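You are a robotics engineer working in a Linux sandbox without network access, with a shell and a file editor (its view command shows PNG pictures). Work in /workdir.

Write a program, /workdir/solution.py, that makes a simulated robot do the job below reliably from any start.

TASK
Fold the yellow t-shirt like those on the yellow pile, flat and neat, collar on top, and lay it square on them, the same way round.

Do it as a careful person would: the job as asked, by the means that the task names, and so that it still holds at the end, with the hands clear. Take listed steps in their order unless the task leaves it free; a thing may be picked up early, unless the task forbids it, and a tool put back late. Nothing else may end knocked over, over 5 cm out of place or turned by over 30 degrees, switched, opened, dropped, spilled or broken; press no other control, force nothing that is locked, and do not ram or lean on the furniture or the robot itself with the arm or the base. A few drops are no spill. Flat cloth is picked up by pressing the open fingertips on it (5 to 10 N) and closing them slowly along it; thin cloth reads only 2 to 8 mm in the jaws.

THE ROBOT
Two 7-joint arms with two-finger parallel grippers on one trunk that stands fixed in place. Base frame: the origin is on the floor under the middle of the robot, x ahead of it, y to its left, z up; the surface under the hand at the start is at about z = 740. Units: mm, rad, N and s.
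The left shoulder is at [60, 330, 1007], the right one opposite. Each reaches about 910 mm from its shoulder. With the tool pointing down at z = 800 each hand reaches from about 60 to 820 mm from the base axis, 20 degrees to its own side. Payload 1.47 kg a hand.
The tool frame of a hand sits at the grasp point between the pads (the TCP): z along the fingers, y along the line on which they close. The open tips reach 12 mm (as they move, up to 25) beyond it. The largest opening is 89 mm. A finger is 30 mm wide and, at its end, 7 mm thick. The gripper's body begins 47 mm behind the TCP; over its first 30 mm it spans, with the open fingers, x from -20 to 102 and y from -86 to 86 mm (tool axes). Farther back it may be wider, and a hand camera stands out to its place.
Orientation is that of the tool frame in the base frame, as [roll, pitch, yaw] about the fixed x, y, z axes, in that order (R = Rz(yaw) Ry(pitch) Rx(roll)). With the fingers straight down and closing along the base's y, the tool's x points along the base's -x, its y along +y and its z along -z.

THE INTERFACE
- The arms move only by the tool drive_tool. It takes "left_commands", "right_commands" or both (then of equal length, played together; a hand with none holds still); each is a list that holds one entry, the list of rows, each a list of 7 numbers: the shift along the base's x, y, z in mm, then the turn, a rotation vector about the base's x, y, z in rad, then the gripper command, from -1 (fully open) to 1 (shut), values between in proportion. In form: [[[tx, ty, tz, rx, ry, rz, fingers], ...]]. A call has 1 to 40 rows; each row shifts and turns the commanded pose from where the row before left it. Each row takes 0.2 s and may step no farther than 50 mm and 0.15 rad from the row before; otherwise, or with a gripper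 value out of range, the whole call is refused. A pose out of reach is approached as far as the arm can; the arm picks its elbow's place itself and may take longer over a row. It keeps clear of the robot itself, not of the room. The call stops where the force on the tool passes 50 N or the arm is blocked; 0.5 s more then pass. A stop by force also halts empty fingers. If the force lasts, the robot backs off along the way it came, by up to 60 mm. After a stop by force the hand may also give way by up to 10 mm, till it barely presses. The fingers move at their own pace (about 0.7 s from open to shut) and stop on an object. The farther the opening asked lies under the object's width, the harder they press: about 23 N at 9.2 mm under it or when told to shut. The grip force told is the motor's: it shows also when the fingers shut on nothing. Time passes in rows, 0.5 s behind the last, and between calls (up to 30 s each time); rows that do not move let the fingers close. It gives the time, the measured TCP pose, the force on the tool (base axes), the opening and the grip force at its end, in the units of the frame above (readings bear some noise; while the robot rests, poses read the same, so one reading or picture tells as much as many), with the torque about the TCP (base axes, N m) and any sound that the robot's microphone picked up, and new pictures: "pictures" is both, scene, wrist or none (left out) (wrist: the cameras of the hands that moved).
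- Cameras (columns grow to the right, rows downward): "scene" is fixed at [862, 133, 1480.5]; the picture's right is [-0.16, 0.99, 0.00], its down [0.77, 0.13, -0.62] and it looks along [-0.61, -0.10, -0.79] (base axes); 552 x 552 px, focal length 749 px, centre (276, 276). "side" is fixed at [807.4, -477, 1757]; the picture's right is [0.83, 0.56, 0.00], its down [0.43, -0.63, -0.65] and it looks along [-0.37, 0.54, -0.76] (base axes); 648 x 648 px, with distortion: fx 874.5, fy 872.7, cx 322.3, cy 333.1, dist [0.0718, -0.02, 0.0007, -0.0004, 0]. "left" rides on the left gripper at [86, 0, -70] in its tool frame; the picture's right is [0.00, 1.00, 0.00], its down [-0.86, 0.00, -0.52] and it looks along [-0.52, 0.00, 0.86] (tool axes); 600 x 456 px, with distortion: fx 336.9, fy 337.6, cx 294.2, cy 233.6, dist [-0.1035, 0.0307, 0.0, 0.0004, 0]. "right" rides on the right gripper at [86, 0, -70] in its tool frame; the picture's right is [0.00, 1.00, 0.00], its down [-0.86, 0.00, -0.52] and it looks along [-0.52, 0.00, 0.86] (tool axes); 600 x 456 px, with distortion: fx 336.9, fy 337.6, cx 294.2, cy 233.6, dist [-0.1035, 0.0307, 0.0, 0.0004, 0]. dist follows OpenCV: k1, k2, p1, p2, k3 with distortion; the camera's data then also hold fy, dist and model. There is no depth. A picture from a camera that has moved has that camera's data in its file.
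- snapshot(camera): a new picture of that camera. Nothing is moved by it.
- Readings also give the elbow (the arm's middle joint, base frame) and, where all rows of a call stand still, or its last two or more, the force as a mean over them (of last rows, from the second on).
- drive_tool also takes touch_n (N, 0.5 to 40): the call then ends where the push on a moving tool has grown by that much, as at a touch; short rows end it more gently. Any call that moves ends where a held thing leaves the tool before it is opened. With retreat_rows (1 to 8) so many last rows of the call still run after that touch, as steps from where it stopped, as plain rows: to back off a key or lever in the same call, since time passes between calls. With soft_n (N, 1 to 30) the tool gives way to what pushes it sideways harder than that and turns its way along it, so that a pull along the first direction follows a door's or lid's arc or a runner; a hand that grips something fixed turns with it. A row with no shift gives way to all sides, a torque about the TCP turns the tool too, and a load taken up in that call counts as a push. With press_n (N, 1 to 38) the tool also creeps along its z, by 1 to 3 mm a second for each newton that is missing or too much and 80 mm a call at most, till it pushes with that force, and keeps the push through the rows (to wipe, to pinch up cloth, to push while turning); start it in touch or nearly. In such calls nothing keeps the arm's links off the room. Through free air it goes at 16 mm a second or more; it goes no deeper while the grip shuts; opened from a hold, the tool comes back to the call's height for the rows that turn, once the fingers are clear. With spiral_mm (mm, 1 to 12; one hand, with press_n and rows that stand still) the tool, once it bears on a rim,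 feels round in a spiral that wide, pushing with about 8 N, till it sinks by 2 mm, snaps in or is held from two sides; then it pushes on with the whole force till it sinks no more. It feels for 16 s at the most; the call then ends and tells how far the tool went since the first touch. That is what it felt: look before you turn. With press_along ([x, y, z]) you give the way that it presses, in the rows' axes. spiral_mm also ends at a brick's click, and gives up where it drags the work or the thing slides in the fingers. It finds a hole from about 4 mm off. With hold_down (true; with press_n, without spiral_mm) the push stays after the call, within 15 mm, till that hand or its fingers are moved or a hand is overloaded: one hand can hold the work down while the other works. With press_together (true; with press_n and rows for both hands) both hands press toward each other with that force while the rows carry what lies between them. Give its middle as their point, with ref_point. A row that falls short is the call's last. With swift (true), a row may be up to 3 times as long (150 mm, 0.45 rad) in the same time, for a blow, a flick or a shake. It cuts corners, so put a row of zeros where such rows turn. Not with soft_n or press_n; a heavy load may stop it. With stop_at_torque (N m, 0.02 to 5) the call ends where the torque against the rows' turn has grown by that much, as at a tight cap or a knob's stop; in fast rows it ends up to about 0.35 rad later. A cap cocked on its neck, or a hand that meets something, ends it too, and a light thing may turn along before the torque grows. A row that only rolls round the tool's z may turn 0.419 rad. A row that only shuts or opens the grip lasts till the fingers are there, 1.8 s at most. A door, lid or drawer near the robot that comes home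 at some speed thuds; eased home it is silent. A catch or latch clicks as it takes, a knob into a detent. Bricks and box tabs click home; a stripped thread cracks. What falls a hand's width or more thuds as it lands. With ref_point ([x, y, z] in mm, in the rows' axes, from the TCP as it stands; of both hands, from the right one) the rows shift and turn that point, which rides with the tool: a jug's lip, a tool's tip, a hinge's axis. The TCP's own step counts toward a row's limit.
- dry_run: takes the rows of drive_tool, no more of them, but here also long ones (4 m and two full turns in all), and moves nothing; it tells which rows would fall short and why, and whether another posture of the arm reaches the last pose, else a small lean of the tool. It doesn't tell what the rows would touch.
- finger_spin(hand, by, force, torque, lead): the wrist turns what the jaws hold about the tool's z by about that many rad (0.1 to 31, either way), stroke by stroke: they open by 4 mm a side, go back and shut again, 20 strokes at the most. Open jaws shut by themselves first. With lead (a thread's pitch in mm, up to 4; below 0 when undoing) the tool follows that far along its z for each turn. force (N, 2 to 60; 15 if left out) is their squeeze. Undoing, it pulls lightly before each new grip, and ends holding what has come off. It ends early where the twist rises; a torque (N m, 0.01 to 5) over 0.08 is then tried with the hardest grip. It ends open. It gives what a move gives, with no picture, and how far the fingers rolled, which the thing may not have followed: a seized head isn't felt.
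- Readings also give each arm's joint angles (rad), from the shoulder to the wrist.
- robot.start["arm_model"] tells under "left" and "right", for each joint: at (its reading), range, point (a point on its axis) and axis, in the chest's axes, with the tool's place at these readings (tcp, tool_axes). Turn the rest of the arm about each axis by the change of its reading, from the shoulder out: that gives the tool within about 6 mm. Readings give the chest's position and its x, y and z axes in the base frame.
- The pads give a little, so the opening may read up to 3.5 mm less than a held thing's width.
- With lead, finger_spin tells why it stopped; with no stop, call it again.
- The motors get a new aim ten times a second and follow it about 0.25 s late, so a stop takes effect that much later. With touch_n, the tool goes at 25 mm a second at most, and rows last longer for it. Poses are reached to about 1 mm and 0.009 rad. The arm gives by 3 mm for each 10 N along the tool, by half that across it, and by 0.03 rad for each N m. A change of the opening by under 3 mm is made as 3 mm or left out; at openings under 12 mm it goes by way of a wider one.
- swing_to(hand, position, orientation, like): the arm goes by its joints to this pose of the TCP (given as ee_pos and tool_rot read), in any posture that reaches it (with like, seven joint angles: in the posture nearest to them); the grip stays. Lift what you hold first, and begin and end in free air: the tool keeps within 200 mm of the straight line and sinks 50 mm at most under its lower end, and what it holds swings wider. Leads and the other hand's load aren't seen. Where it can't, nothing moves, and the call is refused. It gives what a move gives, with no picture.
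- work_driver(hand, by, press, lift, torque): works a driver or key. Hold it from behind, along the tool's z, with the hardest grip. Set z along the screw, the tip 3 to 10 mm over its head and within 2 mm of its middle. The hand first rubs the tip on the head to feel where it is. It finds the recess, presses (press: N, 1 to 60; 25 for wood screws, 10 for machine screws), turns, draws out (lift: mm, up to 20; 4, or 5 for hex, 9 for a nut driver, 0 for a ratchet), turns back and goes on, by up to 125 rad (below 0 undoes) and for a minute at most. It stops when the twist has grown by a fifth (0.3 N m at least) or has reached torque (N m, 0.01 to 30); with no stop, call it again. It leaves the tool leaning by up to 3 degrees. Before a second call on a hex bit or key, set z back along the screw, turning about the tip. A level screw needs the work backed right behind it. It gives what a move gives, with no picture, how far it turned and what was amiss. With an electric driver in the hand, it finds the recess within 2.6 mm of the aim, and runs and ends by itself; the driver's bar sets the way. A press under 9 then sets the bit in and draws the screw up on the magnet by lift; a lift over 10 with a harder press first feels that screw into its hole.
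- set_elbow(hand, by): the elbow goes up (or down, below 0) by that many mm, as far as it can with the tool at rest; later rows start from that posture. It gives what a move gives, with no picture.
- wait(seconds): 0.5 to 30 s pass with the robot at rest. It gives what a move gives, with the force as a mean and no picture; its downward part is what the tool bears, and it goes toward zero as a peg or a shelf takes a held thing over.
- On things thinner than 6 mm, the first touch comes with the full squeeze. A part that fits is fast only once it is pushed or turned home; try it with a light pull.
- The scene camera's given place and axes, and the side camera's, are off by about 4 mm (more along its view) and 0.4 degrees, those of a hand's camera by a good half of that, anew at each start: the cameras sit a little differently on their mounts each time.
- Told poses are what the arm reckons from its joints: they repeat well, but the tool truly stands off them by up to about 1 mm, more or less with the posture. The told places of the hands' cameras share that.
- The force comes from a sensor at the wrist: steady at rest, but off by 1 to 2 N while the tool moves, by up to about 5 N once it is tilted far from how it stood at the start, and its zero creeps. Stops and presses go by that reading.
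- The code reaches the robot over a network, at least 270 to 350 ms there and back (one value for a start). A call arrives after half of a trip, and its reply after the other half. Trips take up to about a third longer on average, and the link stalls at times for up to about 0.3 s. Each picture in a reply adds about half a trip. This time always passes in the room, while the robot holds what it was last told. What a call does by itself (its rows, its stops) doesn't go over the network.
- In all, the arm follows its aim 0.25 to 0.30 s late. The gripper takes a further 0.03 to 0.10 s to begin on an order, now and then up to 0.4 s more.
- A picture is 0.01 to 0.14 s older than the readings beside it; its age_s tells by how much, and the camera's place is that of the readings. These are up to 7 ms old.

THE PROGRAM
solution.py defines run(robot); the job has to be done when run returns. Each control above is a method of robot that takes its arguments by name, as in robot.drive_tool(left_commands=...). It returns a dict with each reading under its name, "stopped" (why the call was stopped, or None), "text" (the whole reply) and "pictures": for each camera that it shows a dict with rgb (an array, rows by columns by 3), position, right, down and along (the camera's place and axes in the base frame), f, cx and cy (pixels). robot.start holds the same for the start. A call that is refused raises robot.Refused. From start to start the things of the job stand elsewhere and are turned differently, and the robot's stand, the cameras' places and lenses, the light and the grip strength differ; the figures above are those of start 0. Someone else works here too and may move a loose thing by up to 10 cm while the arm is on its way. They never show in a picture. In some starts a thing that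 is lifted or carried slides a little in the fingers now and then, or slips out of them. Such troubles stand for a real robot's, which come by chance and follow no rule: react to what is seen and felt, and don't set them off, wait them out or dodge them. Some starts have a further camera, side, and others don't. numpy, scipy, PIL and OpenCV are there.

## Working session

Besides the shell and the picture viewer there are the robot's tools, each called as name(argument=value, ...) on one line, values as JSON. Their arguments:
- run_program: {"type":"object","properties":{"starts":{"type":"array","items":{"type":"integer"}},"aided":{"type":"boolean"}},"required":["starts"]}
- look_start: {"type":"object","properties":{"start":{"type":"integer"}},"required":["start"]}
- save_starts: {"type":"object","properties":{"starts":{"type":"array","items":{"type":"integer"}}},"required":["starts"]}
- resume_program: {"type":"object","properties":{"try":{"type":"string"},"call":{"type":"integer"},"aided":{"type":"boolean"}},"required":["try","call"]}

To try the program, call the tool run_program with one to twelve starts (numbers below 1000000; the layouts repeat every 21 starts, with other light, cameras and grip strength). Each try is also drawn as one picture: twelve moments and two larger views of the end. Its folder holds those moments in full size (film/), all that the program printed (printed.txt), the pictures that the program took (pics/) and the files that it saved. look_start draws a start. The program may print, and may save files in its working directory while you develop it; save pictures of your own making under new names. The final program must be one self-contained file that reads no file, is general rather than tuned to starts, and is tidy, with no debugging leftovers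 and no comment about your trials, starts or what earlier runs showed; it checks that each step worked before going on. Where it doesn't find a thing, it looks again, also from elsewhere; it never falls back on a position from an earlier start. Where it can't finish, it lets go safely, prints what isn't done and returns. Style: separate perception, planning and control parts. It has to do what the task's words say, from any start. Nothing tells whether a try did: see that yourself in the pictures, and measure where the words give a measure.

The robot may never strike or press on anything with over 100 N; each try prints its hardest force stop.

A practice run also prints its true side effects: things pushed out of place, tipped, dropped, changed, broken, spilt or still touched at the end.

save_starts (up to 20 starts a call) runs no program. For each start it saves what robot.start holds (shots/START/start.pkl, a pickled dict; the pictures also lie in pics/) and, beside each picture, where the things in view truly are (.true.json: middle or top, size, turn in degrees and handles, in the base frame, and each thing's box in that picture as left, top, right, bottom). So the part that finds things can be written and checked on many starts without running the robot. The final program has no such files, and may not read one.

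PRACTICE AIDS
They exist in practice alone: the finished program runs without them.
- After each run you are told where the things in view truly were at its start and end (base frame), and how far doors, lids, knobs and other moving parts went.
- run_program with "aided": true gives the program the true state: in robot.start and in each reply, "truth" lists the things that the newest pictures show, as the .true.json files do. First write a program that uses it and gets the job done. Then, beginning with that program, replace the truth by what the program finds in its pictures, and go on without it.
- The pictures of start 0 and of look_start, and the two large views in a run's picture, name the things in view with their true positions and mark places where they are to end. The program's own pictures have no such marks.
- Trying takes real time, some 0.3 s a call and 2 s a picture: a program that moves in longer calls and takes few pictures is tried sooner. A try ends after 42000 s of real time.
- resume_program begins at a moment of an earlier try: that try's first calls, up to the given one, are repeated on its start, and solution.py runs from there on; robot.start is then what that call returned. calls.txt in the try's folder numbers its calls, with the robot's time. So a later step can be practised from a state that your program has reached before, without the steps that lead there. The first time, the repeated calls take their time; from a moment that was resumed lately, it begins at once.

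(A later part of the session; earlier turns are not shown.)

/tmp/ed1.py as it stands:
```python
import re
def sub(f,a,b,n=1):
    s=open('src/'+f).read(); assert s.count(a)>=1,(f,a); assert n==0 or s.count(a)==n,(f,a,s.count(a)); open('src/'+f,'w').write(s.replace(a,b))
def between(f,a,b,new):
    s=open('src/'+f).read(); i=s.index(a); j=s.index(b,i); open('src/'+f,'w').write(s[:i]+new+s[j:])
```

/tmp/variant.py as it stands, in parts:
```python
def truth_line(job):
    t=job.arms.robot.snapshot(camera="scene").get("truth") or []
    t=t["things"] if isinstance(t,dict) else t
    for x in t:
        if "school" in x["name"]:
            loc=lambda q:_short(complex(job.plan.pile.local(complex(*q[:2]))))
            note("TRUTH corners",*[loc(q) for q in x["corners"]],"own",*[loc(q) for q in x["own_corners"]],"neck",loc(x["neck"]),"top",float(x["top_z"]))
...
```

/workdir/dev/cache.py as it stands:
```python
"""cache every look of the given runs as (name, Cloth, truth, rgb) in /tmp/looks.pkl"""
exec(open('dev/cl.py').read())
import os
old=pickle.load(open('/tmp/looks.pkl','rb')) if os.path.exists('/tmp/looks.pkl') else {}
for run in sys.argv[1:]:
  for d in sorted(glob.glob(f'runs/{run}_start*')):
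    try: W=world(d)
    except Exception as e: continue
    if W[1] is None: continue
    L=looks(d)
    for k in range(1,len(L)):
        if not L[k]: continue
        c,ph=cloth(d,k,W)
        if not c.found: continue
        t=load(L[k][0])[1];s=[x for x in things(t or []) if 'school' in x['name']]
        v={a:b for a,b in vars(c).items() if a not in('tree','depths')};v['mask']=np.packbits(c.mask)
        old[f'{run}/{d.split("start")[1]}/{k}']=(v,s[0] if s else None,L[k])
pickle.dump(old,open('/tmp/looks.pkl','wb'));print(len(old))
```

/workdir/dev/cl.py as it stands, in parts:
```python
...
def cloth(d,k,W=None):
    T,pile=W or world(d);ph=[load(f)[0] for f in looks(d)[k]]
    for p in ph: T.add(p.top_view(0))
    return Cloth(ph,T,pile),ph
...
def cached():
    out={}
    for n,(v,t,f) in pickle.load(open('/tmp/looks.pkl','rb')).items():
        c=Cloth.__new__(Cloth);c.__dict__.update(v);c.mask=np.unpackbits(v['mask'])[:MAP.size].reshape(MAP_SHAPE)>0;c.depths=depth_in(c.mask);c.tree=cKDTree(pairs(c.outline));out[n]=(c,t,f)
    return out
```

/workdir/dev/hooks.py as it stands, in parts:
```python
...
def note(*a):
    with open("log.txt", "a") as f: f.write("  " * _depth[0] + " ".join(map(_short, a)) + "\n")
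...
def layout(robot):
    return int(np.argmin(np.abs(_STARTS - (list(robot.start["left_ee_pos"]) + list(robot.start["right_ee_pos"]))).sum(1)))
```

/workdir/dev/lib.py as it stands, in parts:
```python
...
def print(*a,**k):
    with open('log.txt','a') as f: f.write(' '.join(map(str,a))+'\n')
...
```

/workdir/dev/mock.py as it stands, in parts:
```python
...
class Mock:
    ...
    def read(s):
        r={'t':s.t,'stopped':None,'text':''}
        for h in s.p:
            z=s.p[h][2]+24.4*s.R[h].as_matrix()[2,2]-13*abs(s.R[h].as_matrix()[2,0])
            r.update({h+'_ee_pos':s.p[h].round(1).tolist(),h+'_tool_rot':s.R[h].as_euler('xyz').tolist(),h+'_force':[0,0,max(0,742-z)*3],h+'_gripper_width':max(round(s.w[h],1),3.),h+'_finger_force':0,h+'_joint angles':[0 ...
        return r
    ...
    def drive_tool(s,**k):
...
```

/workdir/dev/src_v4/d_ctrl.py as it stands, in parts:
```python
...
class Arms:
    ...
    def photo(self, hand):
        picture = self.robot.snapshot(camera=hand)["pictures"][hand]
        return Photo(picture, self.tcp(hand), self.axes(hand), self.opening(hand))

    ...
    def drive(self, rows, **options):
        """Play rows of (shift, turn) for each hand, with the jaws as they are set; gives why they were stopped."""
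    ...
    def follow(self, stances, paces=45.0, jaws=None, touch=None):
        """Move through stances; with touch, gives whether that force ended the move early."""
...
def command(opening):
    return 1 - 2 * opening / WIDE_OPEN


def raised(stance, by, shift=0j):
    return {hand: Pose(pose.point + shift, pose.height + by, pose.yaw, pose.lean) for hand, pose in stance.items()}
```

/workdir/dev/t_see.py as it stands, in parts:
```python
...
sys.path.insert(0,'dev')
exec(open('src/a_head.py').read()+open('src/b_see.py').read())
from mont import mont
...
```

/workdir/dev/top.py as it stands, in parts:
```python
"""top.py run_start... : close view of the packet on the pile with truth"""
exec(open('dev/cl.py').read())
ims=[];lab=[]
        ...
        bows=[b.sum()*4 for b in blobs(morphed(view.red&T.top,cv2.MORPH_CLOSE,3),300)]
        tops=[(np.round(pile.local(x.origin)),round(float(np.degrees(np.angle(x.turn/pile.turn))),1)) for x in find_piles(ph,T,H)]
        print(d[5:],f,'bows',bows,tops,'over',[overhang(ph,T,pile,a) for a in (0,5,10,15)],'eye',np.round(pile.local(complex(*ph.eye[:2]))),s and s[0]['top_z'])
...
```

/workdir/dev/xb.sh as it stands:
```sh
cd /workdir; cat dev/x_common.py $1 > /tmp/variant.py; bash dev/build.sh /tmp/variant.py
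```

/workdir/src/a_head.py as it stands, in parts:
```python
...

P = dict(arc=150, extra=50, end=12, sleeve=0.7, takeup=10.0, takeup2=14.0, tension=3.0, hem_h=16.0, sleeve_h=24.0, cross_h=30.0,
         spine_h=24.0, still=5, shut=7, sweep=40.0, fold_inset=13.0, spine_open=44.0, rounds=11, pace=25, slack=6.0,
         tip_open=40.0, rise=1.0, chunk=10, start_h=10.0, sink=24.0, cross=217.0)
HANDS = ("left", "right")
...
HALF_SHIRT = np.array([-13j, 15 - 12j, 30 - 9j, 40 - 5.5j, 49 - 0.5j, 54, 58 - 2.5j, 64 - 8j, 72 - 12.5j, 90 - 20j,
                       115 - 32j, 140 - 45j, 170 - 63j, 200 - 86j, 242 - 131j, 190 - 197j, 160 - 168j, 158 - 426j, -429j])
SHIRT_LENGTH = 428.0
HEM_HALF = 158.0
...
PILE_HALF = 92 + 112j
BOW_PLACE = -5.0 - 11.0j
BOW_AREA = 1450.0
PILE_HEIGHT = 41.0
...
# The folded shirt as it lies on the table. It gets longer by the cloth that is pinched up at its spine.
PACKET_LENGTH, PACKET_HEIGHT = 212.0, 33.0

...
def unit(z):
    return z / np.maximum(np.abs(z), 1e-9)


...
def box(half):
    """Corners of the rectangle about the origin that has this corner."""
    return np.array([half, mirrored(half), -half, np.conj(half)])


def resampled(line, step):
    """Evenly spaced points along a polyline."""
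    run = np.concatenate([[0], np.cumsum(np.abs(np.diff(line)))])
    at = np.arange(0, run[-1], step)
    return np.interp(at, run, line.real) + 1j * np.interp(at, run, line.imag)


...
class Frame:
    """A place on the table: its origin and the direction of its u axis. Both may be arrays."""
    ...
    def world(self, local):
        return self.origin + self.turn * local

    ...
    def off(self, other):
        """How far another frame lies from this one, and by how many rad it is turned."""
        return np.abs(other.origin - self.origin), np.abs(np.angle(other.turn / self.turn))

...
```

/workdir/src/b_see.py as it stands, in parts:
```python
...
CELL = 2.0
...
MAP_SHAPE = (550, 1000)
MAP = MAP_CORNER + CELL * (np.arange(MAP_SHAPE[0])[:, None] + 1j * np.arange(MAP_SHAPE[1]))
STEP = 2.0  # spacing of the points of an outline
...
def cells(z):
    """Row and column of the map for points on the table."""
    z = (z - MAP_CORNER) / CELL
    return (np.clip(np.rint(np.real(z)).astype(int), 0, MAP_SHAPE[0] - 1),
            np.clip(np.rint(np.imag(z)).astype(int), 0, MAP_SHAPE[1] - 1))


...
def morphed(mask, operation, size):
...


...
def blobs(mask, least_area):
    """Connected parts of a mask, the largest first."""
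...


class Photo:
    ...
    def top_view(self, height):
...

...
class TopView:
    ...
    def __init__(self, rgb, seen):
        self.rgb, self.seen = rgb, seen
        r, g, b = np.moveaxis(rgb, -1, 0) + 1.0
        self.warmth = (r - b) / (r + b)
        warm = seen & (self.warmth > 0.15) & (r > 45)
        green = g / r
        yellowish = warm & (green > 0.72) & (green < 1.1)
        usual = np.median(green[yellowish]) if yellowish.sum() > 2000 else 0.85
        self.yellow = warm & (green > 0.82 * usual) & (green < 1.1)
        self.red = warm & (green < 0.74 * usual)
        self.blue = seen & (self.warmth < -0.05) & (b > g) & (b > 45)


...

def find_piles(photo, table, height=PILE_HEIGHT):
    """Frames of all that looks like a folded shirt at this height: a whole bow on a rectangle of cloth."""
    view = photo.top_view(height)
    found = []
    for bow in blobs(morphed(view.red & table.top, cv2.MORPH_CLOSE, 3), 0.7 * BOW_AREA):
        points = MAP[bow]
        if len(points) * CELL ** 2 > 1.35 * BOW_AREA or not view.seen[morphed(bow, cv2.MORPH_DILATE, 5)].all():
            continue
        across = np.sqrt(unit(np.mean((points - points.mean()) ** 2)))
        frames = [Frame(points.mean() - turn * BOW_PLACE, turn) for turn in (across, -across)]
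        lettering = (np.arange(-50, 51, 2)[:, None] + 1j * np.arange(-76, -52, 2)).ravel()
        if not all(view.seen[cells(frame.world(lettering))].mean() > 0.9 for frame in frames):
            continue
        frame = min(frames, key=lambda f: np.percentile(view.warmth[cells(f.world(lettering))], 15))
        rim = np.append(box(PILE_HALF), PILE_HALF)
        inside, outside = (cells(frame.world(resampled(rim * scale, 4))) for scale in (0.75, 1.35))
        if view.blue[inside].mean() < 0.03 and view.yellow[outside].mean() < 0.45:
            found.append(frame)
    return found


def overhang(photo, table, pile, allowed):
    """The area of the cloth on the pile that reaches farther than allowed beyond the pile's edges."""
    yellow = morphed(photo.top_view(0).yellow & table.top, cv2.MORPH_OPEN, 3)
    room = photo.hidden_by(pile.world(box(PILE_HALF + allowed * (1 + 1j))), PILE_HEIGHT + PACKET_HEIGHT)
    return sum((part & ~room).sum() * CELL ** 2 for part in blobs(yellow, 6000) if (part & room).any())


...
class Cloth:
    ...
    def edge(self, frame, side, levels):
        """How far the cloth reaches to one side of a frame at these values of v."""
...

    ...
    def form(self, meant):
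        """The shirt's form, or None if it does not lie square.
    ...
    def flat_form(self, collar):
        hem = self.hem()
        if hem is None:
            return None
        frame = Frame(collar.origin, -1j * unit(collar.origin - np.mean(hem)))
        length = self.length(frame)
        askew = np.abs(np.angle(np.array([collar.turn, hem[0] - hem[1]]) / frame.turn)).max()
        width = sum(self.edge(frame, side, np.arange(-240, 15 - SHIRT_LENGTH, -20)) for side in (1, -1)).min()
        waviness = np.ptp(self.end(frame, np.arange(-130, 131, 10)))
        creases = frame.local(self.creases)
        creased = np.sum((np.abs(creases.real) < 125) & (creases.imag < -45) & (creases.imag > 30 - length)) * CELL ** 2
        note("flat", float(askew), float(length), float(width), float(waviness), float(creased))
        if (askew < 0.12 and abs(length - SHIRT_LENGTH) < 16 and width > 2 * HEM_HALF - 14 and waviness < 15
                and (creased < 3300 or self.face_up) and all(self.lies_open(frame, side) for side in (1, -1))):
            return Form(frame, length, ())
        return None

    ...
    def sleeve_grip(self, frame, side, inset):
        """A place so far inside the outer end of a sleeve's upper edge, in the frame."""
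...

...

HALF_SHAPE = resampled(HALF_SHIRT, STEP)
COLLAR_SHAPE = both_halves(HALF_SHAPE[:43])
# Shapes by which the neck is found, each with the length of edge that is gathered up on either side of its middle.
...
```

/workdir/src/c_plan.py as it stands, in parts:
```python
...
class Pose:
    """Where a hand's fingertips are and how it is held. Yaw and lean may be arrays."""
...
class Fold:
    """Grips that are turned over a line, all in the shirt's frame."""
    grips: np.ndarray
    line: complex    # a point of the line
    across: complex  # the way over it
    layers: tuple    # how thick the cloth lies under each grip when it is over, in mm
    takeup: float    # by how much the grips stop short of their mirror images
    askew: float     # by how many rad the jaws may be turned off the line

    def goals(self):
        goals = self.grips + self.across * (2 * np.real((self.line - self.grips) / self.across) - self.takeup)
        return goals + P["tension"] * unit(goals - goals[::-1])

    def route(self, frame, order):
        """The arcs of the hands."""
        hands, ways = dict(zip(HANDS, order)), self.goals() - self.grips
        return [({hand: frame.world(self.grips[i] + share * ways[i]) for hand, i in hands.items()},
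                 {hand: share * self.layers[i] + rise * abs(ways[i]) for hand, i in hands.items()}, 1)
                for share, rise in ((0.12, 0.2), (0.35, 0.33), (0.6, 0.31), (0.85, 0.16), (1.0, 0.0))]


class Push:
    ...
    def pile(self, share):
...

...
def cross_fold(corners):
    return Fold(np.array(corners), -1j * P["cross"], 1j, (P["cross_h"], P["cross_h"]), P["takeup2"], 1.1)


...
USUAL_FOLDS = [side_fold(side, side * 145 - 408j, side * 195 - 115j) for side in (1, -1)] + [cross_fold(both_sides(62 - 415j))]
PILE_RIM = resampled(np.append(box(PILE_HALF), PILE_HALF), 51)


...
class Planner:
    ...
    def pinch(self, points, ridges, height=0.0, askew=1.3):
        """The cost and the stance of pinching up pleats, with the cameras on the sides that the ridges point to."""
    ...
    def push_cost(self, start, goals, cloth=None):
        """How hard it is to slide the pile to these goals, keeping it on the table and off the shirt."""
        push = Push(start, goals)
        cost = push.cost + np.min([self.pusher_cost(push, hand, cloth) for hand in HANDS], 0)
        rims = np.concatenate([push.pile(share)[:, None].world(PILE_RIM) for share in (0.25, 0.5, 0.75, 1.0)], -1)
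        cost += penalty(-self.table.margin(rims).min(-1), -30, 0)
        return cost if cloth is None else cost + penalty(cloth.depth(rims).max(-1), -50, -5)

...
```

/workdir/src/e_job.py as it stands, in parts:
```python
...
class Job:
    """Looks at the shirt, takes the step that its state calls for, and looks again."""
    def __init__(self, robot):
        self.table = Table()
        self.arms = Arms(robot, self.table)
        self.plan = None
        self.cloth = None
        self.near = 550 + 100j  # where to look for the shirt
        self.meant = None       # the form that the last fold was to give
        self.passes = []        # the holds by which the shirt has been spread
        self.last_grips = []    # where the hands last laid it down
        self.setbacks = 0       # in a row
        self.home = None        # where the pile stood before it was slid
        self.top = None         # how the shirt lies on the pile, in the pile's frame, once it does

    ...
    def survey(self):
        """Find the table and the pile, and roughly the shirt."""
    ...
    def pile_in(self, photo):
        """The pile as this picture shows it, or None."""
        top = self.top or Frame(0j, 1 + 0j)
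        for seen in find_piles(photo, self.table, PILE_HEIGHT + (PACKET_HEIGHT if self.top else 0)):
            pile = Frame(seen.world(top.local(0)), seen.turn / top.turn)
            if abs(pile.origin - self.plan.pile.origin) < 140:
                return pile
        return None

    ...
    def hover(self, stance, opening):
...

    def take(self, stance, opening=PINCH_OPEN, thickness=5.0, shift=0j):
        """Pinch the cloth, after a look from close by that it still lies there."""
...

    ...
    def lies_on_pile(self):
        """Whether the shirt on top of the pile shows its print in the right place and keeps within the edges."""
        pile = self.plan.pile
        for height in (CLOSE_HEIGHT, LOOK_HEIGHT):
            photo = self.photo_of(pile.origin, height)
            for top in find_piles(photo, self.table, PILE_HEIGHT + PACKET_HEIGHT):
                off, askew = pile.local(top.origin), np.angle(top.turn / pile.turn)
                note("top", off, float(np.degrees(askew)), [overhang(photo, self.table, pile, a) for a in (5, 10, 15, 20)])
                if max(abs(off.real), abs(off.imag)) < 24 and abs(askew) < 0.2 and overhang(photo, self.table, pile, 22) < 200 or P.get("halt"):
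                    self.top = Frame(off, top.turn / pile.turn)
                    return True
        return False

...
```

View /workdir/view/a.png

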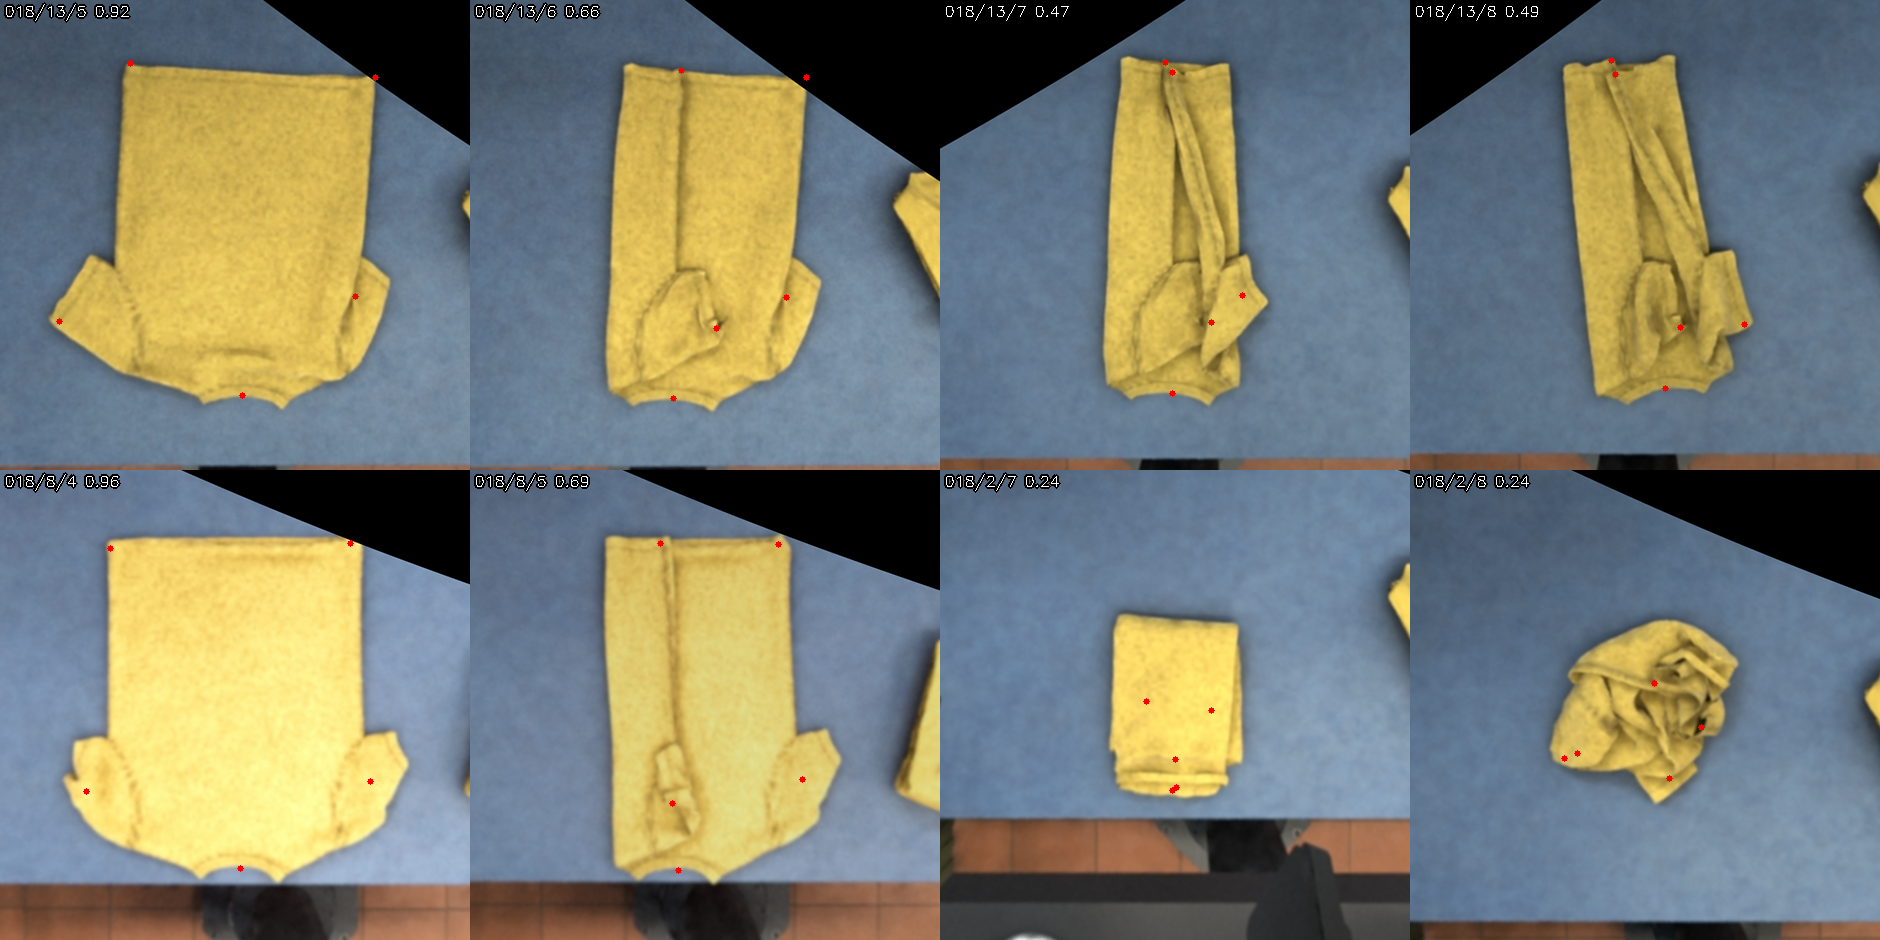

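```bash
cd /workdir; cat > /tmp/e.py <<'E'
exec(open('/tmp/ed1.py').read())
sub('a_head.py','takeup=10.0, takeup2=14.0,','takeup=(16.0, 24.0), takeup2=46.0,')
sub('a_head.py','sink=24.0, cross=217.0','sink=17.0')
sub('a_head.py','PACKET_LENGTH, PACKET_HEIGHT = 212.0, 33.0','PACKET_LENGTH, PACKET_HEIGHT = 210.0, 33.0')
sub('c_plan.py','-1j * P["cross"], 1j, (P["cross_h"], P["cross_h"]), P["takeup2"], 1.1','-1j * PACKET_LENGTH, 1j, (P["cross_h"], P["cross_h"]), (P["takeup2"], P["takeup2"]), 1.1')
sub('c_plan.py','    takeup: float    # by how much the grips stop short of their mirror images','    takeup: tuple    # by how much each grip stops short of its mirror image')
sub('c_plan.py','/ self.across) - self.takeup)','/ self.across) - np.array(self.takeup))')
sub('b_see.py','usual = np.median(green[yellowish]) if yellowish.sum() > 2000 else 0.85','usual = min(np.median(green[yellowish]), 0.88) if yellowish.sum() > 2000 else 0.85')
between('b_see.py','def find_piles(','def overhang(','''def find_prints(view, table):
    """Frames of the shirts whose whole print shows, placed as the print is on a folded shirt of the pile."""
    found = []
    lettering = (np.arange(-50, 51, 2)[:, None] + 1j * np.arange(-76, -52, 2)).ravel()
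    for bow in blobs(morphed(view.red & table.top, cv2.MORPH_CLOSE, 3), 0.7 * BOW_AREA):
        points = MAP[bow]
        if len(points) * CELL ** 2 > 1.35 * BOW_AREA or not view.seen[morphed(bow, cv2.MORPH_DILATE, 5)].all():
            continue
        across = np.sqrt(unit(np.mean((points - points.mean()) ** 2)))
        frames = [Frame(points.mean() - turn * BOW_PLACE, turn) for turn in (across, -across)]
        if all(view.seen[cells(frame.world(lettering))].mean() > 0.9 for frame in frames):
            found.append(min(frames, key=lambda frame: np.percentile(view.warmth[cells(frame.world(lettering))], 15)))
    return found


def find_piles(photo, table):
    """Frames of all that looks like the pile: a whole print on a rectangle of cloth."""
    view = photo.top_view(PILE_HEIGHT)
    return [frame for frame in find_prints(view, table) if view.blue[cells(frame.world(0.75 * PILE_RIM))].mean() < 0.03
            and view.yellow[cells(frame.world(1.35 * PILE_RIM))].mean() < 0.45]


def find_tops(photo, table):
    """Frames of the prints at the height of a folded shirt that lies on the pile."""
    return find_prints(photo.top_view(PILE_HEIGHT + PACKET_HEIGHT), table)


''')
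sub('b_see.py','HALF_SHAPE = resampled(HALF_SHIRT, STEP)\n','PILE_RIM = resampled(np.append(box(PILE_HALF), PILE_HALF), 4)\nHALF_SHAPE = resampled(HALF_SHIRT, STEP)\n')
sub('c_plan.py','PILE_RIM = resampled(np.append(box(PILE_HALF), PILE_HALF), 51)\n','')
sub('c_plan.py','push.pile(share)[:, None].world(PILE_RIM)','push.pile(share)[:, None].world(PILE_RIM[::11])')
sub('e_job.py','for seen in find_piles(photo, self.table, PILE_HEIGHT + (PACKET_HEIGHT if self.top else 0)):','for seen in (find_tops if self.top else find_piles)(photo, self.table):')
sub('e_job.py','for top in find_piles(photo, self.table, PILE_HEIGHT + PACKET_HEIGHT):','for top in find_tops(photo, self.table):')
E
python /tmp/e.py
sed -i 's/for x in find_piles(ph,T,H)\]/for x in find_tops(ph,T)]/' dev/top.py
python dev/top.py 018_start1 018_start7 018_start16 $(cd runs; grep -l "> lies_on_pile" 016_*/log.txt 014_*/log.txt | cut -d/ -f1)
cat > /tmp/t.py <<'E'
exec(open('dev/cl.py').read())
for n,(c,t,f) in cached().items():
    if not hasattr(c,'outline') or c.area<110000: continue
    c.on_table=np.ones(MAP_SHAPE,bool)
    fm=c.form(None)
    if fm: print(n,c.face_up,[(np.round(c.sleeve_grip(fm.frame,s,16)),c.edge(fm.frame,s,[-80,-100,-120,-140,-160]).round()) for s in (1,-1)])
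E
python /tmp/t.py | sed 's/np.complex128//g; s/array//g'
```

```text
018_start1 p40_right bows [np.int64(1172)] [(np.complex128(-6+32j), 5.1)] over [np.float64(308.0), np.float64(0.0), np.float64(0.0), np.float64(0.0)] eye (4+17j) 821.0
018_start7 p35_right bows [np.int64(1288), np.int64(348)] [(np.complex128(2+29j), 2.2)] over [np.float64(212.0), np.float64(0.0), np.float64(0.0), np.float64(0.0)] eye (2+2j) 821.0
018_start16 p37_right bows [np.int64(1276)] [(np.complex128(1+23j), 3.1)] over [np.float64(40.0), np.float64(0.0), np.float64(0.0), np.float64(0.0)] eye (2-0j) 823.0
016_start1 p33_right bows [np.int64(1096)] [(np.complex128(2-1j), 1.9)] over [np.float64(4440.0), np.float64(2228.0), np.float64(640.0), np.float64(56.0)] eye (3+16j) 815.0
016_start17 p45_right bows [np.int64(1244)] [(np.complex128(20+5j), -1.3)] over [np.float64(3696.0), np.float64(1440.0), np.float64(492.0), np.float64(64.0)] eye (2+2j) 819.0
016_start7 p57_right bows [np.int64(2440), np.int64(1252), np.int64(1216), np.int64(440)] [(np.complex128(-15-285j), 155.6), (np.complex128(-1+10j), 4.1)] over [np.float64(4248.0), np.float64(2048.0), np.float64(812.0), np.float64(288.0)] eye (1+2j) 818.0
014_start13 p44_right bows [np.int64(1216)] [(np.complex128(-1-16j), -5.5)] over [np.float64(4592.0), np.float64(2388.0), np.float64(640.0), np.float64(68.0)] eye (2-0j) 817.0
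014_start5 p36_right bows [np.int64(1256)] [(np.complex128(35-6j), -12.2)] over [np.float64(100.0), np.float64(0.0), np.float64(0.0), np.float64(0.0)] eye (2+0j) 838.0Traceback (most recent call last):
  File "/tmp/t.py", line 5, in <module>
    fm=c.form(None)
  File "<string>", line 452, in form
  File "<string>", line 472, in flat_form
AttributeError: 'Cloth' object has no attribute 'creases'
```

```bash
cd /workdir; rm /tmp/looks.pkl; python dev/cache.py 014 016 018 2>&1 | tail -3; python /tmp/t.py | sed 's/np.complex128//g; s/array//g'; grep -E "^ *offs" runs/01[468]*/log.txt | sed 's/runs.//; s/.log.txt//' | head -50
```

```text
288
014/1/8 False [((188-93j), ([200., 209., 212., 211., 203.])), ((-230-102j), ([226., 246., 235., 220., 207.]))]
014/15/6 False [((213-121j), ([198., 214., 230., 210., 186.])), ((-166-84j), ([184., 195., 204., 208., 203.]))]
014/5/4 False [((167-73j), ([188., 202., 211., 216., 202.])), ((-178-75j), ([199., 211., 221., 219., 206.]))]
014/6/4 False [((204-85j), ([221., 219., 216., 204., 195.])), ((-183-86j), ([199., 198., 193., 188., 181.]))]
016/1/3 False [((172-69j), ([199., 209., 214., 208., 204.])), ((-187-92j), ([200., 206., 205., 203., 202.]))]
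016/13/4 True [((229-103j), ([221., 245., 236., 223., 210.])), ((-201-101j), ([200., 217., 209., 206., 202.]))]
016/13/6 True [((180-97j), ([187., 196., 190., 175., 162.])), ((-193-95j), ([202., 214., 214., 199., 184.]))]
016/13/8 True [((216-122j), ([192., 217., 233., 228., 199.])), ((-227-108j), ([216., 242., 237., 227., 217.]))]
016/13/9 False [((195-97j), ([204., 217., 222., 221., 210.])), ((-172-76j), ([191., 193., 194., 196., 197.]))]
016/17/5 True [((229-100j), ([230., 246., 237., 227., 214.])), ((-224-108j), ([209., 240., 237., 223., 212.]))]
016/17/6 False [((176-87j), ([192., 203., 214., 215., 210.])), ((-180-79j), ([199., 202., 203., 201., 200.]))]
016/18/4 False [((157-65j), ([176., 185., 193., 200., 206.])), ((-236-109j), ([224., 251., 249., 234., 218.]))]
016/18/5 False [((139-73j), ([163., 177., 188., 199., 209.])), ((-235-112j), ([217., 248., 252., 236., 221.]))]
016/18/10 False [((197-105j), ([199., 214., 221., 219., 203.])), ((-185-94j), ([195., 203., 207., 207., 208.]))]
016/3/4 False [((192-96j), ([201., 210., 216., 210., 198.])), ((-155-78j), ([176., 181., 182., 179., 187.]))]
016/3/6 False [((192-94j), ([202., 208., 208., 200., 191.])), ((-165-80j), ([185., 188., 186., 183., 188.]))]
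016/3/8 False [((187-97j), ([194., 204., 204., 204., 199.])), ((-183-77j), ([203., 210., 209., 204., 207.]))]
016/3/10 False [((172-76j), ([195., 203., 201., 195., 191.])), ((-183-73j), ([198., 202., 199., 195., 192.]))]
016/3/11 False [((176-75j), ([197., 206., 213., 212., 204.])), ((-163-77j), ([185., 192., 201., 208., 187.]))]
016/5/5 False [((178-81j), ([196., 198., 207., 215., 211.])), ((-182-76j), ([201., 206., 212., 218., 216.]))]
016/5/6 False [((176-81j), ([193., 202., 210., 217., 207.])), ((-182-83j), ([199., 206., 213., 221., 215.]))]
016/6/12 False [((170-75j), ([190., 193., 191., 184., 182.])), ((-185-88j), ([201., 205., 206., 206., 198.]))]
016/6/13 False [((170-75j), ([190., 192., 192., 184., 182.])), ((-185-87j), ([201., 205., 206., 206., 199.]))]
016/7/5 False [((173-74j), ([192., 196., 200., 206., 205.])), ((-188-85j), ([204., 208., 213., 219., 213.]))]
016/7/7 False [((172-79j), ([190., 192., 196., 200., 204.])), ((-188-82j), ([205., 211., 217., 223., 210.]))]
016/7/8 False [((185-87j), ([200., 209., 214., 215., 217.])), ((-182-77j), ([202., 210., 215., 218., 207.]))]
018/1/4 False [((170-74j), ([191., 200., 207., 210., 204.])), ((-171-73j), ([190., 195., 203., 205., 206.]))]
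018/13/3 True [((225-101j), ([228., 242., 237., 223., 210.])), ((-201-105j), ([202., 217., 220., 217., 208.]))]
018/13/5 False [((230-105j), ([225., 246., 242., 229., 217.])), ((-136-67j), ([162., 170., 177., 181., 184.]))]
018/16/4 False [((173-71j), ([196., 206., 219., 226., 216.])), ((-166-91j), ([179., 190., 194., 200., 204.]))]
018/2/4 False [((185-86j), ([202., 210., 215., 216., 208.])), ((-171-70j), ([193., 201., 209., 213., 209.]))]
018/7/3 False [((202-109j), ([201., 216., 226., 220., 211.])), ((-219-120j), ([200., 225., 238., 231., 217.]))]
018/8/4 False [((195-104j), ([198., 211., 219., 209., 209.])), ((-172-77j), ([188., 198., 208., 217., 211.]))]
018/8/9 False [((214-111j), ([209., 227., 232., 216., 204.])), ((-191-86j), ([207., 220., 231., 218., 204.]))]
018_start1:offs 432.26 [-10 -6 -4 0 1 1 1 0]
018_start1:offs 426.72 [-4 -3 -2 3 3 4 2 1] [-10 -12 -12 -8 -8 -6 -5 -6]
018_start1:offs 201.41 [-4 -2 0 2 5 7 8 11] [-6 -7 -7 -9 -12 -11 -11 -12]
018_start13:offs 430.17 [-2 0 -2 1 2 3 2 -3]
018_start13:offs 429.79 [-2 -1 -1 1 2 3 0 -3] [-3 18 18 -1 -2 -4 -7 -8]
018_start16:offs 432.12 [-9 -4 -3 1 2 1 -1 -3]
018_start16:offs 433.37 [-9 -4 -3 1 3 3 2 0] [-9 -5 -3 -2 -2 -3 -6 -7]
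018_start16:offs 201.57 [-7 -6 -4 -2 -1 -1 0 3] [-7 -5 -4 -3 -3 -5 -4 -4]
018_start2:offs 433.97 [-7 -5 -5 -1 0 -1 -3 -6]
018_start2:offs 435.79 [-7 -5 -5 -1 0 -1 -3 -4] [-9 -9 -9 -7 -8 -8 -6 -11]
018_start7:offs 433.45 [-8 -5 -7 -6 -5 -3 -3 -4]
018_start7:offs 435.30 [-7 -5 -5 -4 -4 -1 1 2] [-7 -6 -7 -8 -9 -9 -8 -11]
018_start7:offs 201.24 [-6 -6 -5 -7 -7 -9 -10 -11] [-6 -4 -3 -2 -3 -2 -3 0]
018_start8:offs 430.86 [-18 -16 -15 -12 -7 -2 -1 -1]
```

```bash
cd /workdir; for r in 011_start13 018_start16; do echo $r; grep -B7 -A3 "passed its limit" runs/$r/log.txt | cut -c1-420; done; grep -l "passed its limit" runs/*/log.txt; cat runs/018_start16/calls.txt | head -30 | cut -c1-200; ls runs/018_start16 | head -60 | tr '\n' ' '
```

```text
011_start13
      #12 drive2 t=21.5/20 l:[287.7  70.4 876.1]F[0.  0.2 0. ]w44.8 r:[471.2 -43.5 876.6]F[-0.2  0.3  0.4]w45.2  
      #13 snap p05_left open=0.24
      changed 160.00
      #14 snap p06_right open=0.24
      changed 0.00
      #15 drive2 t=23.8/24 l:[287.8  70.1 820.4]F[ 0.   0.1 -0.3]w44.8 r:[470.7 -44.8 819.4]F[0.5 0.6 0.2]w45.2  
      #16 drive5 t=26.5/54 l:[288.1  70.7 774.6]F[ 0.2  0.  -0.3]w44.8 r:[470.6 -44.4 774.5]F[-0.1 -0.1  0. ]w45.2  
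      #17 drive10 t=29.8/115 l:[287.   67.8 767.9]F[-6.6  2.6 13. ]w26.5 r:[472.5 -42.6 769. ]F[0.  0.4 2. ]w26.5 STOP stopped in row 7 (left hand): the force on the tool passed its limit at 88 N (the readings are from after the stop); the commanded pose is now the measured one 
      !! take Setback('a pinch took no cloth')
    !! shake_out Setback('a pinch took no cloth')
  !! spread Setback('a pinch took no cloth')
--
      #29 drive2 t=52.0/232 l:[285.8  73.6 876.7]F[-0.1  0.2  0.1]w45.2 r:[477.  -46.3 877.3]F[-0.5  0.3  0.1]w44.8  
      #30 snap p09_left open=0.25
      changed 216.00
      #31 snap p10_right open=0.25
      changed 0.00
      #32 drive2 t=54.3/235 l:[286.   74.2 819.4]F[-0.4  0.1 -0.4]w45.2 r:[477.3 -46.5 819.1]F[-0.1  0.2 -0.3]w44.8  
      #33 drive5 t=56.9/251 l:[286.2  73.8 774.7]F[ 0.2  0.  -0.1]w45.2 r:[475.8 -46.2 774.4]F[-0.1  0.   0. ]w44.8  
      #34 drive10 t=61.6/323 l:[286.9  71.7 767.7]F[-5.8  3.4 14.1]w7.2 r:[478.3 -45.4 769.6]F[-0.1 -0.1  0.8]w7.9 STOP stopped in row 9 (left hand): the force on the tool passed its limit at 67 N (the readings are from after the stop); the commanded pose is now the measured one 
      !! take Setback('a pinch took no cloth')
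    !! shake_out Setback('a pinch took no cloth')
  !! spread Setback('a pinch took no cloth')
018_start16
    > take {l:P[(377,245) h0 yaw-69 lean0.20@-69] r:P[(463,19) h0 yaw111 lean0.20@111]} 40.00 8.00
      #11 drive9 t=20.4/16 l:[347.4 258.4 936.8]F[-0.5 -0.1  0.1]w40.5 J[-0.3 -0.   1.  -1. ] ey408 r:[442.   -6.1 936.5]F[-0.2  0.1 -0.1]w39.6 J[ 0.2  0.2  1.  -1.4] ey-288  
      #12 drive2 t=21.8/17 l:[375.1 250.  876.6]F[ 0.   0.2 -0.2]w40.5 J[-0.4  0.   0.7 -1.1] ey387 r:[464.1  15.9 876.7]F[ 0.3  0.  -0.3]w39.6 J[ 0.2  0.2  0.8 -1.4] ey-266  
      #13 snap p05_left open=0.24
      #14 snap p06_right open=0.24
      #15 drive2 t=24.4/20 l:[375.9 249.8 818.7]F[-0.2  0.  -0.3]w40.5 J[-0.4  0.1  0.5 -1.2] ey367 r:[464.3  13.7 819.8]F[-0.1  0.1  0.3]w39.6 J[ 0.2  0.2  0.7 -1.4] ey-255  
      #16 drive5 t=27.1/30 l:[375.6 250.1 774.9]F[0.  0.1 0.2]w40.5 J[-0.5  0.5  0.3 -1.4] ey337 r:[463.6  13.3 774.3]F[0.  0.2 0. ]w39.6 J[ 0.2  0.2  0.6 -1.4] ey-246  
      #17 drive12 t=29.4/54 l:[376.7 250.6 767.2]F[0.  0.6 1.4]w31.3 J[-0.5  0.5  0.3 -1.5] ey327 r:[464.2  13.6 767.6]F[-0.1  0.2  0.5]w34.3 J[ 0.2  0.2  0.6 -1.4] ey-244 STOP stopped in row 6 (left hand): the force on the tool passed its limit at 50 N (the readings are from after the stop); the commanded pose is now the measured one 
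      !! take Setback('a pinch took no cloth')
    !! shake_out Setback('a pinch took no cloth')
  !! spread Setback('a pinch took no cloth')
runs/010_start13/log.txt
runs/011_start13/log.txt
runs/018_start16/log.txt
1 3.9 s swing_to
2 7.8 s swing_to
3 8.2 s snapshot
4 8.8 s snapshot
5 11.3 s drive_tool
6 12.4 s drive_tool
7 12.8 s snapshot
8 15.6 s drive_tool
9 16.7 s drive_tool
10 17.1 s snapshot
11 20.4 s drive_tool
12 21.8 s drive_tool
13 22.2 s snapshot
14 22.8 s snapshot
15 24.4 s drive_tool
16 27.1 s drive_tool
17 29.4 s drive_tool
18 30.6 s drive_tool
19 33.1 s drive_tool
20 34.2 s drive_tool
21 36.8 s drive_tool
22 40.2 s drive_tool
23 41.4 s drive_tool
24 41.8 s snapshot
25 44.6 s drive_tool
26 45.7 s drive_tool
27 46.1 s snapshot
28 49.3 s drive_tool
29 50.7 s drive_tool
30 51.0 s snapshot
calls.txt film film.png log.txt p01_left.pkl p02_right.pkl p03_right.pkl p04_right.pkl p05_left.pkl p06_right.pkl p07_right.pkl p08_right.pkl p09_left.pkl p10_right.pkl p11_right.pkl p12_left.pkl p13_left.pkl p14_right.pkl p15_right.pkl p16_left.pkl p17_left.pkl p18_right.pkl p19_right.pkl p20_left.pkl p21_left.pkl p22_right.pkl p23_right.pkl p24_left.pkl p25_left.pkl p26_right.pkl p27_right.pkl p28_left.pkl p29_left.pkl p30_right.pkl p31_right.pkl p32_left.pkl p33_left.pkl p34_right.pkl p35_left.pkl p36_right.pkl p37_right.pkl p38_scene.pkl pics printed.txt solution.py 
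```

```bash
cd /workdir; cat > /tmp/t.py <<'E'
import glob,re,numpy as np
rows=[]
for f in sorted(glob.glob('runs/01[0-8]_*/log.txt')):
    L=open(f).read().split('\n');last=''
    for i,l in enumerate(L):
        if '> take' in l: take=l
        if re.search(r'drive(10|12) ',l) and re.search(r'drive[3-6] ',L[i-1]) and any('snap' in x for x in L[i-6:i]) and re.search(r'w[34]\d',L[i-1]):
            for m in re.finditer(r'([lr]):\[([^\]]*)\]F\[([^\]]*)\]w([\d.]+)(?: J\[([^\]]*)\])?',l):
                p=np.array(m[2].split(),float);F=np.array(m[3].split(),float);J=np.array(m[5].split(),float) if m[5] else np.full(4,np.nan)
                d=np.hypot(p[0]-60,p[1]-(330 if m[1]=='l' else -330))
                rows.append((f[5:-8],m[1],p[2],F[2],float(m[4]),J[2],d,'limit' in l and (('left hand' in l)==(m[1]=='l')),take.split()[-2] if 'take' in take else ''))
print(len(rows))
import collections
print('bend<=0.4');
for r in rows:
    if r[5]<=0.35 or r[7] or (r[6]<360): print(r)
z=np.array([r[2] for r in rows]);print(np.percentile(z,[1,5,25,50,75]))
print(sum(r[8] in('40.00','45.00') for r in rows))
E
python /tmp/t.py | sed 's/np.float64//g; s/np.False_/-/; ' | cut -c1-150 | head -80
```

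```text
667
bend<=0.4
('011_start1', 'l', (767.7), (4.4), 5.0, (nan), (354.6871438324203), False, '45.00')
('011_start1', 'l', (770.3), (6.2), 3.2, (nan), (359.36246325958973), False, 'thickness=5.00')
('011_start10', 'l', (767.3), (5.3), 4.7, (nan), (346.02754225639325), False, '45.00')
('011_start13', 'l', (767.9), (13.0), 26.5, (nan), (346.8109571510104), True, '45.00')
('011_start13', 'l', (767.7), (14.1), 7.2, (nan), (343.8059045449918), True, '45.00')
('011_start13', 'l', (767.7), (9.1), 4.0, (nan), (339.93628814823523), False, '45.00')
('011_start16', 'l', (768.0), (6.2), 8.3, (nan), (293.80954715597653), False, '45.00')
('011_start17', 'l', (767.2), (6.8), 6.4, (nan), (359.0463062057595), False, '45.00')
('011_start17', 'l', (768.6), (4.7), 4.4, (nan), (344.381314824135), False, 'yaw-11')
('011_start2', 'l', (766.8), (7.5), 3.6, (nan), (306.2030862026051), False, 'thickness=5.00')
('011_start7', 'l', (767.1), (5.6), 6.4, (nan), (332.99202693157685), False, '45.00')
('011_start7', 'l', (770.1), (6.5), 2.8, (nan), (337.5161329477452), False, 'thickness=5.00')
('014_start0', 'l', (770.9), (5.5), 3.2, (0.3), (799.4991056905568), False, 'thickness=5.00')
('014_start10', 'l', (769.2), (5.1), 4.0, (0.3), (486.44598877984384), False, 'yaw58')
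('014_start13', 'l', (766.8), (5.9), 5.2, (0.4), (339.16615397176645), False, '40.00')
('014_start13', 'r', (768.7), (6.9), 5.2, (0.2), (470.0184358086393), False, 'yaw29')
('014_start13', 'r', (769.1), (5.6), 4.3, (0.3), (499.7314879012528), False, 'yaw41')
('014_start13', 'l', (767.3), (6.8), 4.9, (0.4), (352.61510177529266), False, 'thickness=5.00')
('014_start13', 'r', (771.2), (5.2), 8.5, (0.3), (536.5529237642826), False, '50.00')
('014_start15', 'l', (767.2), (4.5), 4.8, (0.4), (348.96615881772834), False, '40.00')
('014_start15', 'l', (768.7), (4.7), 3.5, (0.6), (308.0618931318835), False, 'thickness=5.00')
('014_start15', 'l', (768.5), (6.7), 2.8, (0.3), (524.1734064219588), False, 'thickness=5.00')
('014_start17', 'r', (765.0), (4.4), 3.6, (0.4), (346.68465498201675), False, '40.00')
('014_start17', 'r', (765.0), (7.4), 3.2, (0.4), (349.76639346855495), False, '40.00')
('014_start17', 'r', (764.9), (6.9), 4.0, (0.4), (350.2945189408478), False, '40.00')
('014_start17', 'r', (764.9), (6.1), 2.8, (0.4), (358.2531228056498), False, '40.00')
('014_start18', 'l', (768.4), (7.4), 3.1, (0.3), (465.21070494991835), False, 'yaw-67')
('014_start18', 'l', (770.5), (5.7), 4.4, (0.3), (824.9329912180747), False, 'yaw60')
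('014_start18', 'r', (773.1), (6.1), 6.1, (0.3), (811.2617641673986), False, 'yaw-4')
('014_start3', 'l', (767.4), (5.6), 4.3, (0.3), (392.5282792360316), False, '40.00')
('014_start3', 'l', (770.0), (5.5), 3.9, (0.3), (803.0573889828796), False, '40.00')
('014_start4', 'r', (768.2), (5.8), 4.1, (0.3), (809.6565506435429), False, '40.00')
('014_start4', 'r', (769.4), (6.1), 5.3, (0.3), (767.2693659986693), False, '40.00')
('014_start5', 'l', (769.3), (7.1), 5.2, (0.3), (508.6906328998009), False, 'yaw-52')
('014_start6', 'l', (767.2), (6.1), 4.8, (0.2), (372.2097929931452), False, '40.00')
('014_start6', 'l', (769.1), (6.1), 4.4, (0.3), (417.4452059851688), False, 'yaw108')
('014_start9', 'l', (767.7), (6.1), 4.0, (0.3), (399.48027485721997), False, '40.00')
('016_start10', 'l', (769.1), (5.8), 4.0, (0.3), (497.14263546793086), False, 'yaw54')
('016_start10', 'r', (768.1), (6.2), 4.0, (0.3), (472.8473115076367), False, 'yaw8')
('016_start10', 'l', (769.2), (5.8), 5.3, (0.3), (494.976403477984), False, 'yaw51')
('016_start13', 'l', (766.7), (6.0), 4.0, (0.4), (339.3851057427241), False, '40.00')
('016_start13', 'r', (768.6), (4.7), 4.0, (0.3), (535.9025471109463), False, 'yaw47')
('016_start14', 'l', (770.5), (6.3), 4.9, (0.2), (300.2761395782222), False, 'yaw-4')
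('016_start14', 'l', (768.6), (6.6), 2.3, (0.5), (299.20240640743515), False, 'thickness=5.00')
('016_start14', 'l', (769.2), (5.5), 4.0, (0.3), (434.0153914321473), False, 'yaw105')
('016_start14', 'l', (771.1), (5.8), 4.0, (0.5), (315.16065744315233), False, 'yaw29')
('016_start17', 'l', (767.3), (7.2), 3.6, (0.2), (460.3204644592721), False, '40.00')
('016_start19', 'l', (770.9), (6.0), 4.8, (0.2), (620.593925203913), False, 'yaw-15')
('016_start19', 'r', (770.0), (5.9), 6.5, (0.3), (812.6533885981156), False, 'yaw22')
('016_start19', 'r', (771.1), (5.4), 5.2, (0.2), (818.3308377422911), False, 'thickness=5.00')
('016_start19', 'l', (768.7), (5.0), 3.6, (0.3), (479.41164983759), False, '40.00')
('016_start19', 'l', (771.1), (6.1), 3.6, (0.3), (793.998671283523), False, 'yaw-4')
('016_start3', 'r', (770.3), (5.2), 4.7, (0.3), (568.3654194266221), False, 'yaw-4')
('016_start3', 'l', (770.8), (6.0), 6.2, (0.3), (817.2370280402131), False, 'yaw-9')
('016_start3', 'r', (770.5), (5.5), 3.5, (0.2), (815.69178615455), False, 'thickness=5.00')
('016_start5', 'l', (767.4), (5.6), 3.6, (0.2), (454.6577723958978), False, '40.00')
('016_start5', 'l', (770.4), (6.2), 1.6, (0.3), (357.08230143763774), False, 'yaw-84')
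('016_start5', 'r', (768.2), (6.5), 1.9, (0.3), (475.8088376648756), False, 'yaw-84')
('016_start5', 'l', (768.9), (6.1), 6.0, (0.3), (461.0200537937585), False, '40.00')
('016_start5', 'r', (769.9), (5.8), 1.9, (0.1), (663.3568572043256), False, 'yaw51')
('016_start6', 'l', (767.2), (7.4), 4.8, (0.2), (371.7084072226508), False, '40.00')
('016_start6', 'l', (770.3), (5.7), 6.4, (0.3), (451.7827464611724), False, '40.00')
('016_start6', 'l', (769.8), (5.8), 4.0, (0.3), (450.2365822542633), False, '40.00')
('016_start6', 'l', (771.2), (7.5), 2.4, (0.1), (363.5858770634525), False, 'yaw13')
('016_start6', 'l', (769.2), (6.2), 3.2, (0.3), (460.1655897609034), False, 'yaw61')
('016_start7', 'r', (769.4), (6.8), 3.2, (0.3), (460.90139943376175), False, '40.00')
('016_start7', 'l', (768.9), (5.8), 4.4, (0.3), (497.253014068291), False, 'yaw51')
('016_start7', 'l', (769.2), (6.1), 3.6, (0.3), (502.40514527620036), False, 'yaw50')
('016_start9', 'l', (769.4), (5.2), 6.1, (0.2), (383.52242437698476), False, 'yaw-19')
('016_start9', 'l', (768.9), (6.5), 2.9, (0.3), (615.8083549287068), False, '40.00')
('018_start1', 'l', (769.4), (5.7), 7.2, (0.3), (419.7068739012979), False, 'yaw107')
('018_start1', 'l', (770.3), (5.4), 2.9, (0.3), (512.5214629652108), False, 'yaw5')
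('018_start1', 'r', (767.2), (4.8), 2.9, (0.3), (510.0136958945318), False, '40.00')
('018_start13', 'l', (766.9), (6.2), 5.2, (0.4), (339.16615397176645), False, '40.00')
('018_start13', 'l', (769.0), (7.5), 6.5, (0.3), (405.8666406592195), False, '40.00')
('018_start13', 'r', (768.8), (6.8), 3.6, (0.3), (493.9756269291027), False, 'yaw82')
('018_start13', 'l', (769.6), (5.8), 2.9, (0.3), (378.6165342401201), False, 'yaw91')
('018_start13', 'r', (769.7), (6.3), 5.2, (0.3), (384.3338392595687), False, 'yaw91')
```

```bash
cd /workdir; cat > /tmp/e.py <<'E'
exec(open('/tmp/ed1.py').read())
sub('b_see.py','''        if (askew < 0.12 and abs(length - SHIRT_LENGTH) < 16 and width > 2 * HEM_HALF - 14 and waviness < 15
''','''        sleeves = min(self.edge(frame, side, -100) for side in (1, -1))
        if (askew < 0.12 and abs(length - SHIRT_LENGTH) < 16 and width > 2 * HEM_HALF - 14 and waviness < 15 and sleeves > 180
''')
between('e_job.py','                note("top"','                    self.top = ','''                note("top", off, float(np.degrees(askew)), [overhang(photo, self.table, pile, a) for a in (0, 4, 8, 12)])
                if (abs(off.real) < 15 and -5 < off.imag < 30 and abs(askew) < 0.12 and overhang(photo, self.table, pile, 8) < 150
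                        or P.get("halt") and abs(off) < 60):
''')
E
python /tmp/e.py
cat > dev/v8.py <<'E'
def bare(robot):
    job=Job(robot); a=job.arms; job.survey()
    rng=np.random.default_rng(0)
    for k in range(48):
        p=complex(rng.uniform(330,400),rng.uniform(270,400)); yaw=np.exp(1j*np.radians(rng.uniform(-80,-40)))
        st={"left":Pose(p,0.,yaw,0.2*yaw)}
        mode=k%3
        try:
            if k==0: job.hover(st,40.)
            P["rise"]=[1,1,0][mode]
            note("mode",mode)
            if mode==0:
                a.follow([raised(st,50)],jaws=40.); a.follow([raised(st,8)],10,touch=10)
                a.reading=robot.drive_tool(left_commands=[[[0,0,0,0,0,0,command(40.)]]*8],press_n=6,press_along=[0,0,-1])
            else: a.pinch(st,40.,8.)
        except Setback as e: pass
        a.follow([raised(st,50)],jaws=40.)
_run0=_run
def variant(robot):
    global _run
    P.update(rounds=14, halt=True)
    if layout(robot)==13: _run=bare
    lop=Job.lies_on_pile
    def lies(s):
        r=lop(s); truth_line(s); return r
    Job.lies_on_pile=lies
E
bash dev/xb.sh dev/v8.py; bash dev/build.sh dev/v0.py >/dev/null; timeout 500 python dev/mock.py 3 9 2>&1 | tail -5; bash dev/msum.sh 3 9; bash dev/xb.sh dev/v8.py
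```

```text
1770 solution.py
Done: the shirt lies folded on the pile.
3 cpu 15 t 273 0 setbacks
Done: the shirt lies folded on the pile.
9 cpu 9 t 229 0 setbacks
3: .;tips 2.8 835,135@-90 185.8;.;hem 7.7 400,135@82;.;sh 9.3 400,150@82;f[1.0 0.5];f[0.4];f[2.7];wish 498 2.2 2.0;push right 668,-254@-64 589,-137@-56;.;d1.2;top;home 595,-142@-54 668,-254@-64;wish 424 81.1 1.2;push right 595,-142@-54 668,-254@-64;home 674,-258@-63 668,-254@-64;

9: .;tips 1.9 785,195@-90 187.3;.;hem 6.5 350,180@90;.;sh 7.6 350,180@90;f[0.5 0.1];f[0.1];f[2.3];.;d1.0;top;

1770 solution.py
```

```bash
cd /workdir; grep -c "def bare" solution.py; grep -n "sleeves > 180\|takeup2=\|def find_tops" solution.py; ls runs | sed 's/_.*//' | uniq | tail -3
```

```text
1
17:P = dict(arc=150, extra=50, end=12, sleeve=0.7, takeup=(16.0, 24.0), takeup2=46.0, tension=3.0, hem_h=16.0, sleeve_h=24.0, cross_h=30.0,
279:def find_tops(photo, table):
476:        if (askew < 0.12 and abs(length - SHIRT_LENGTH) < 16 and width > 2 * HEM_HALF - 14 and waviness < 15 and sleeves > 180
016
017
018
```

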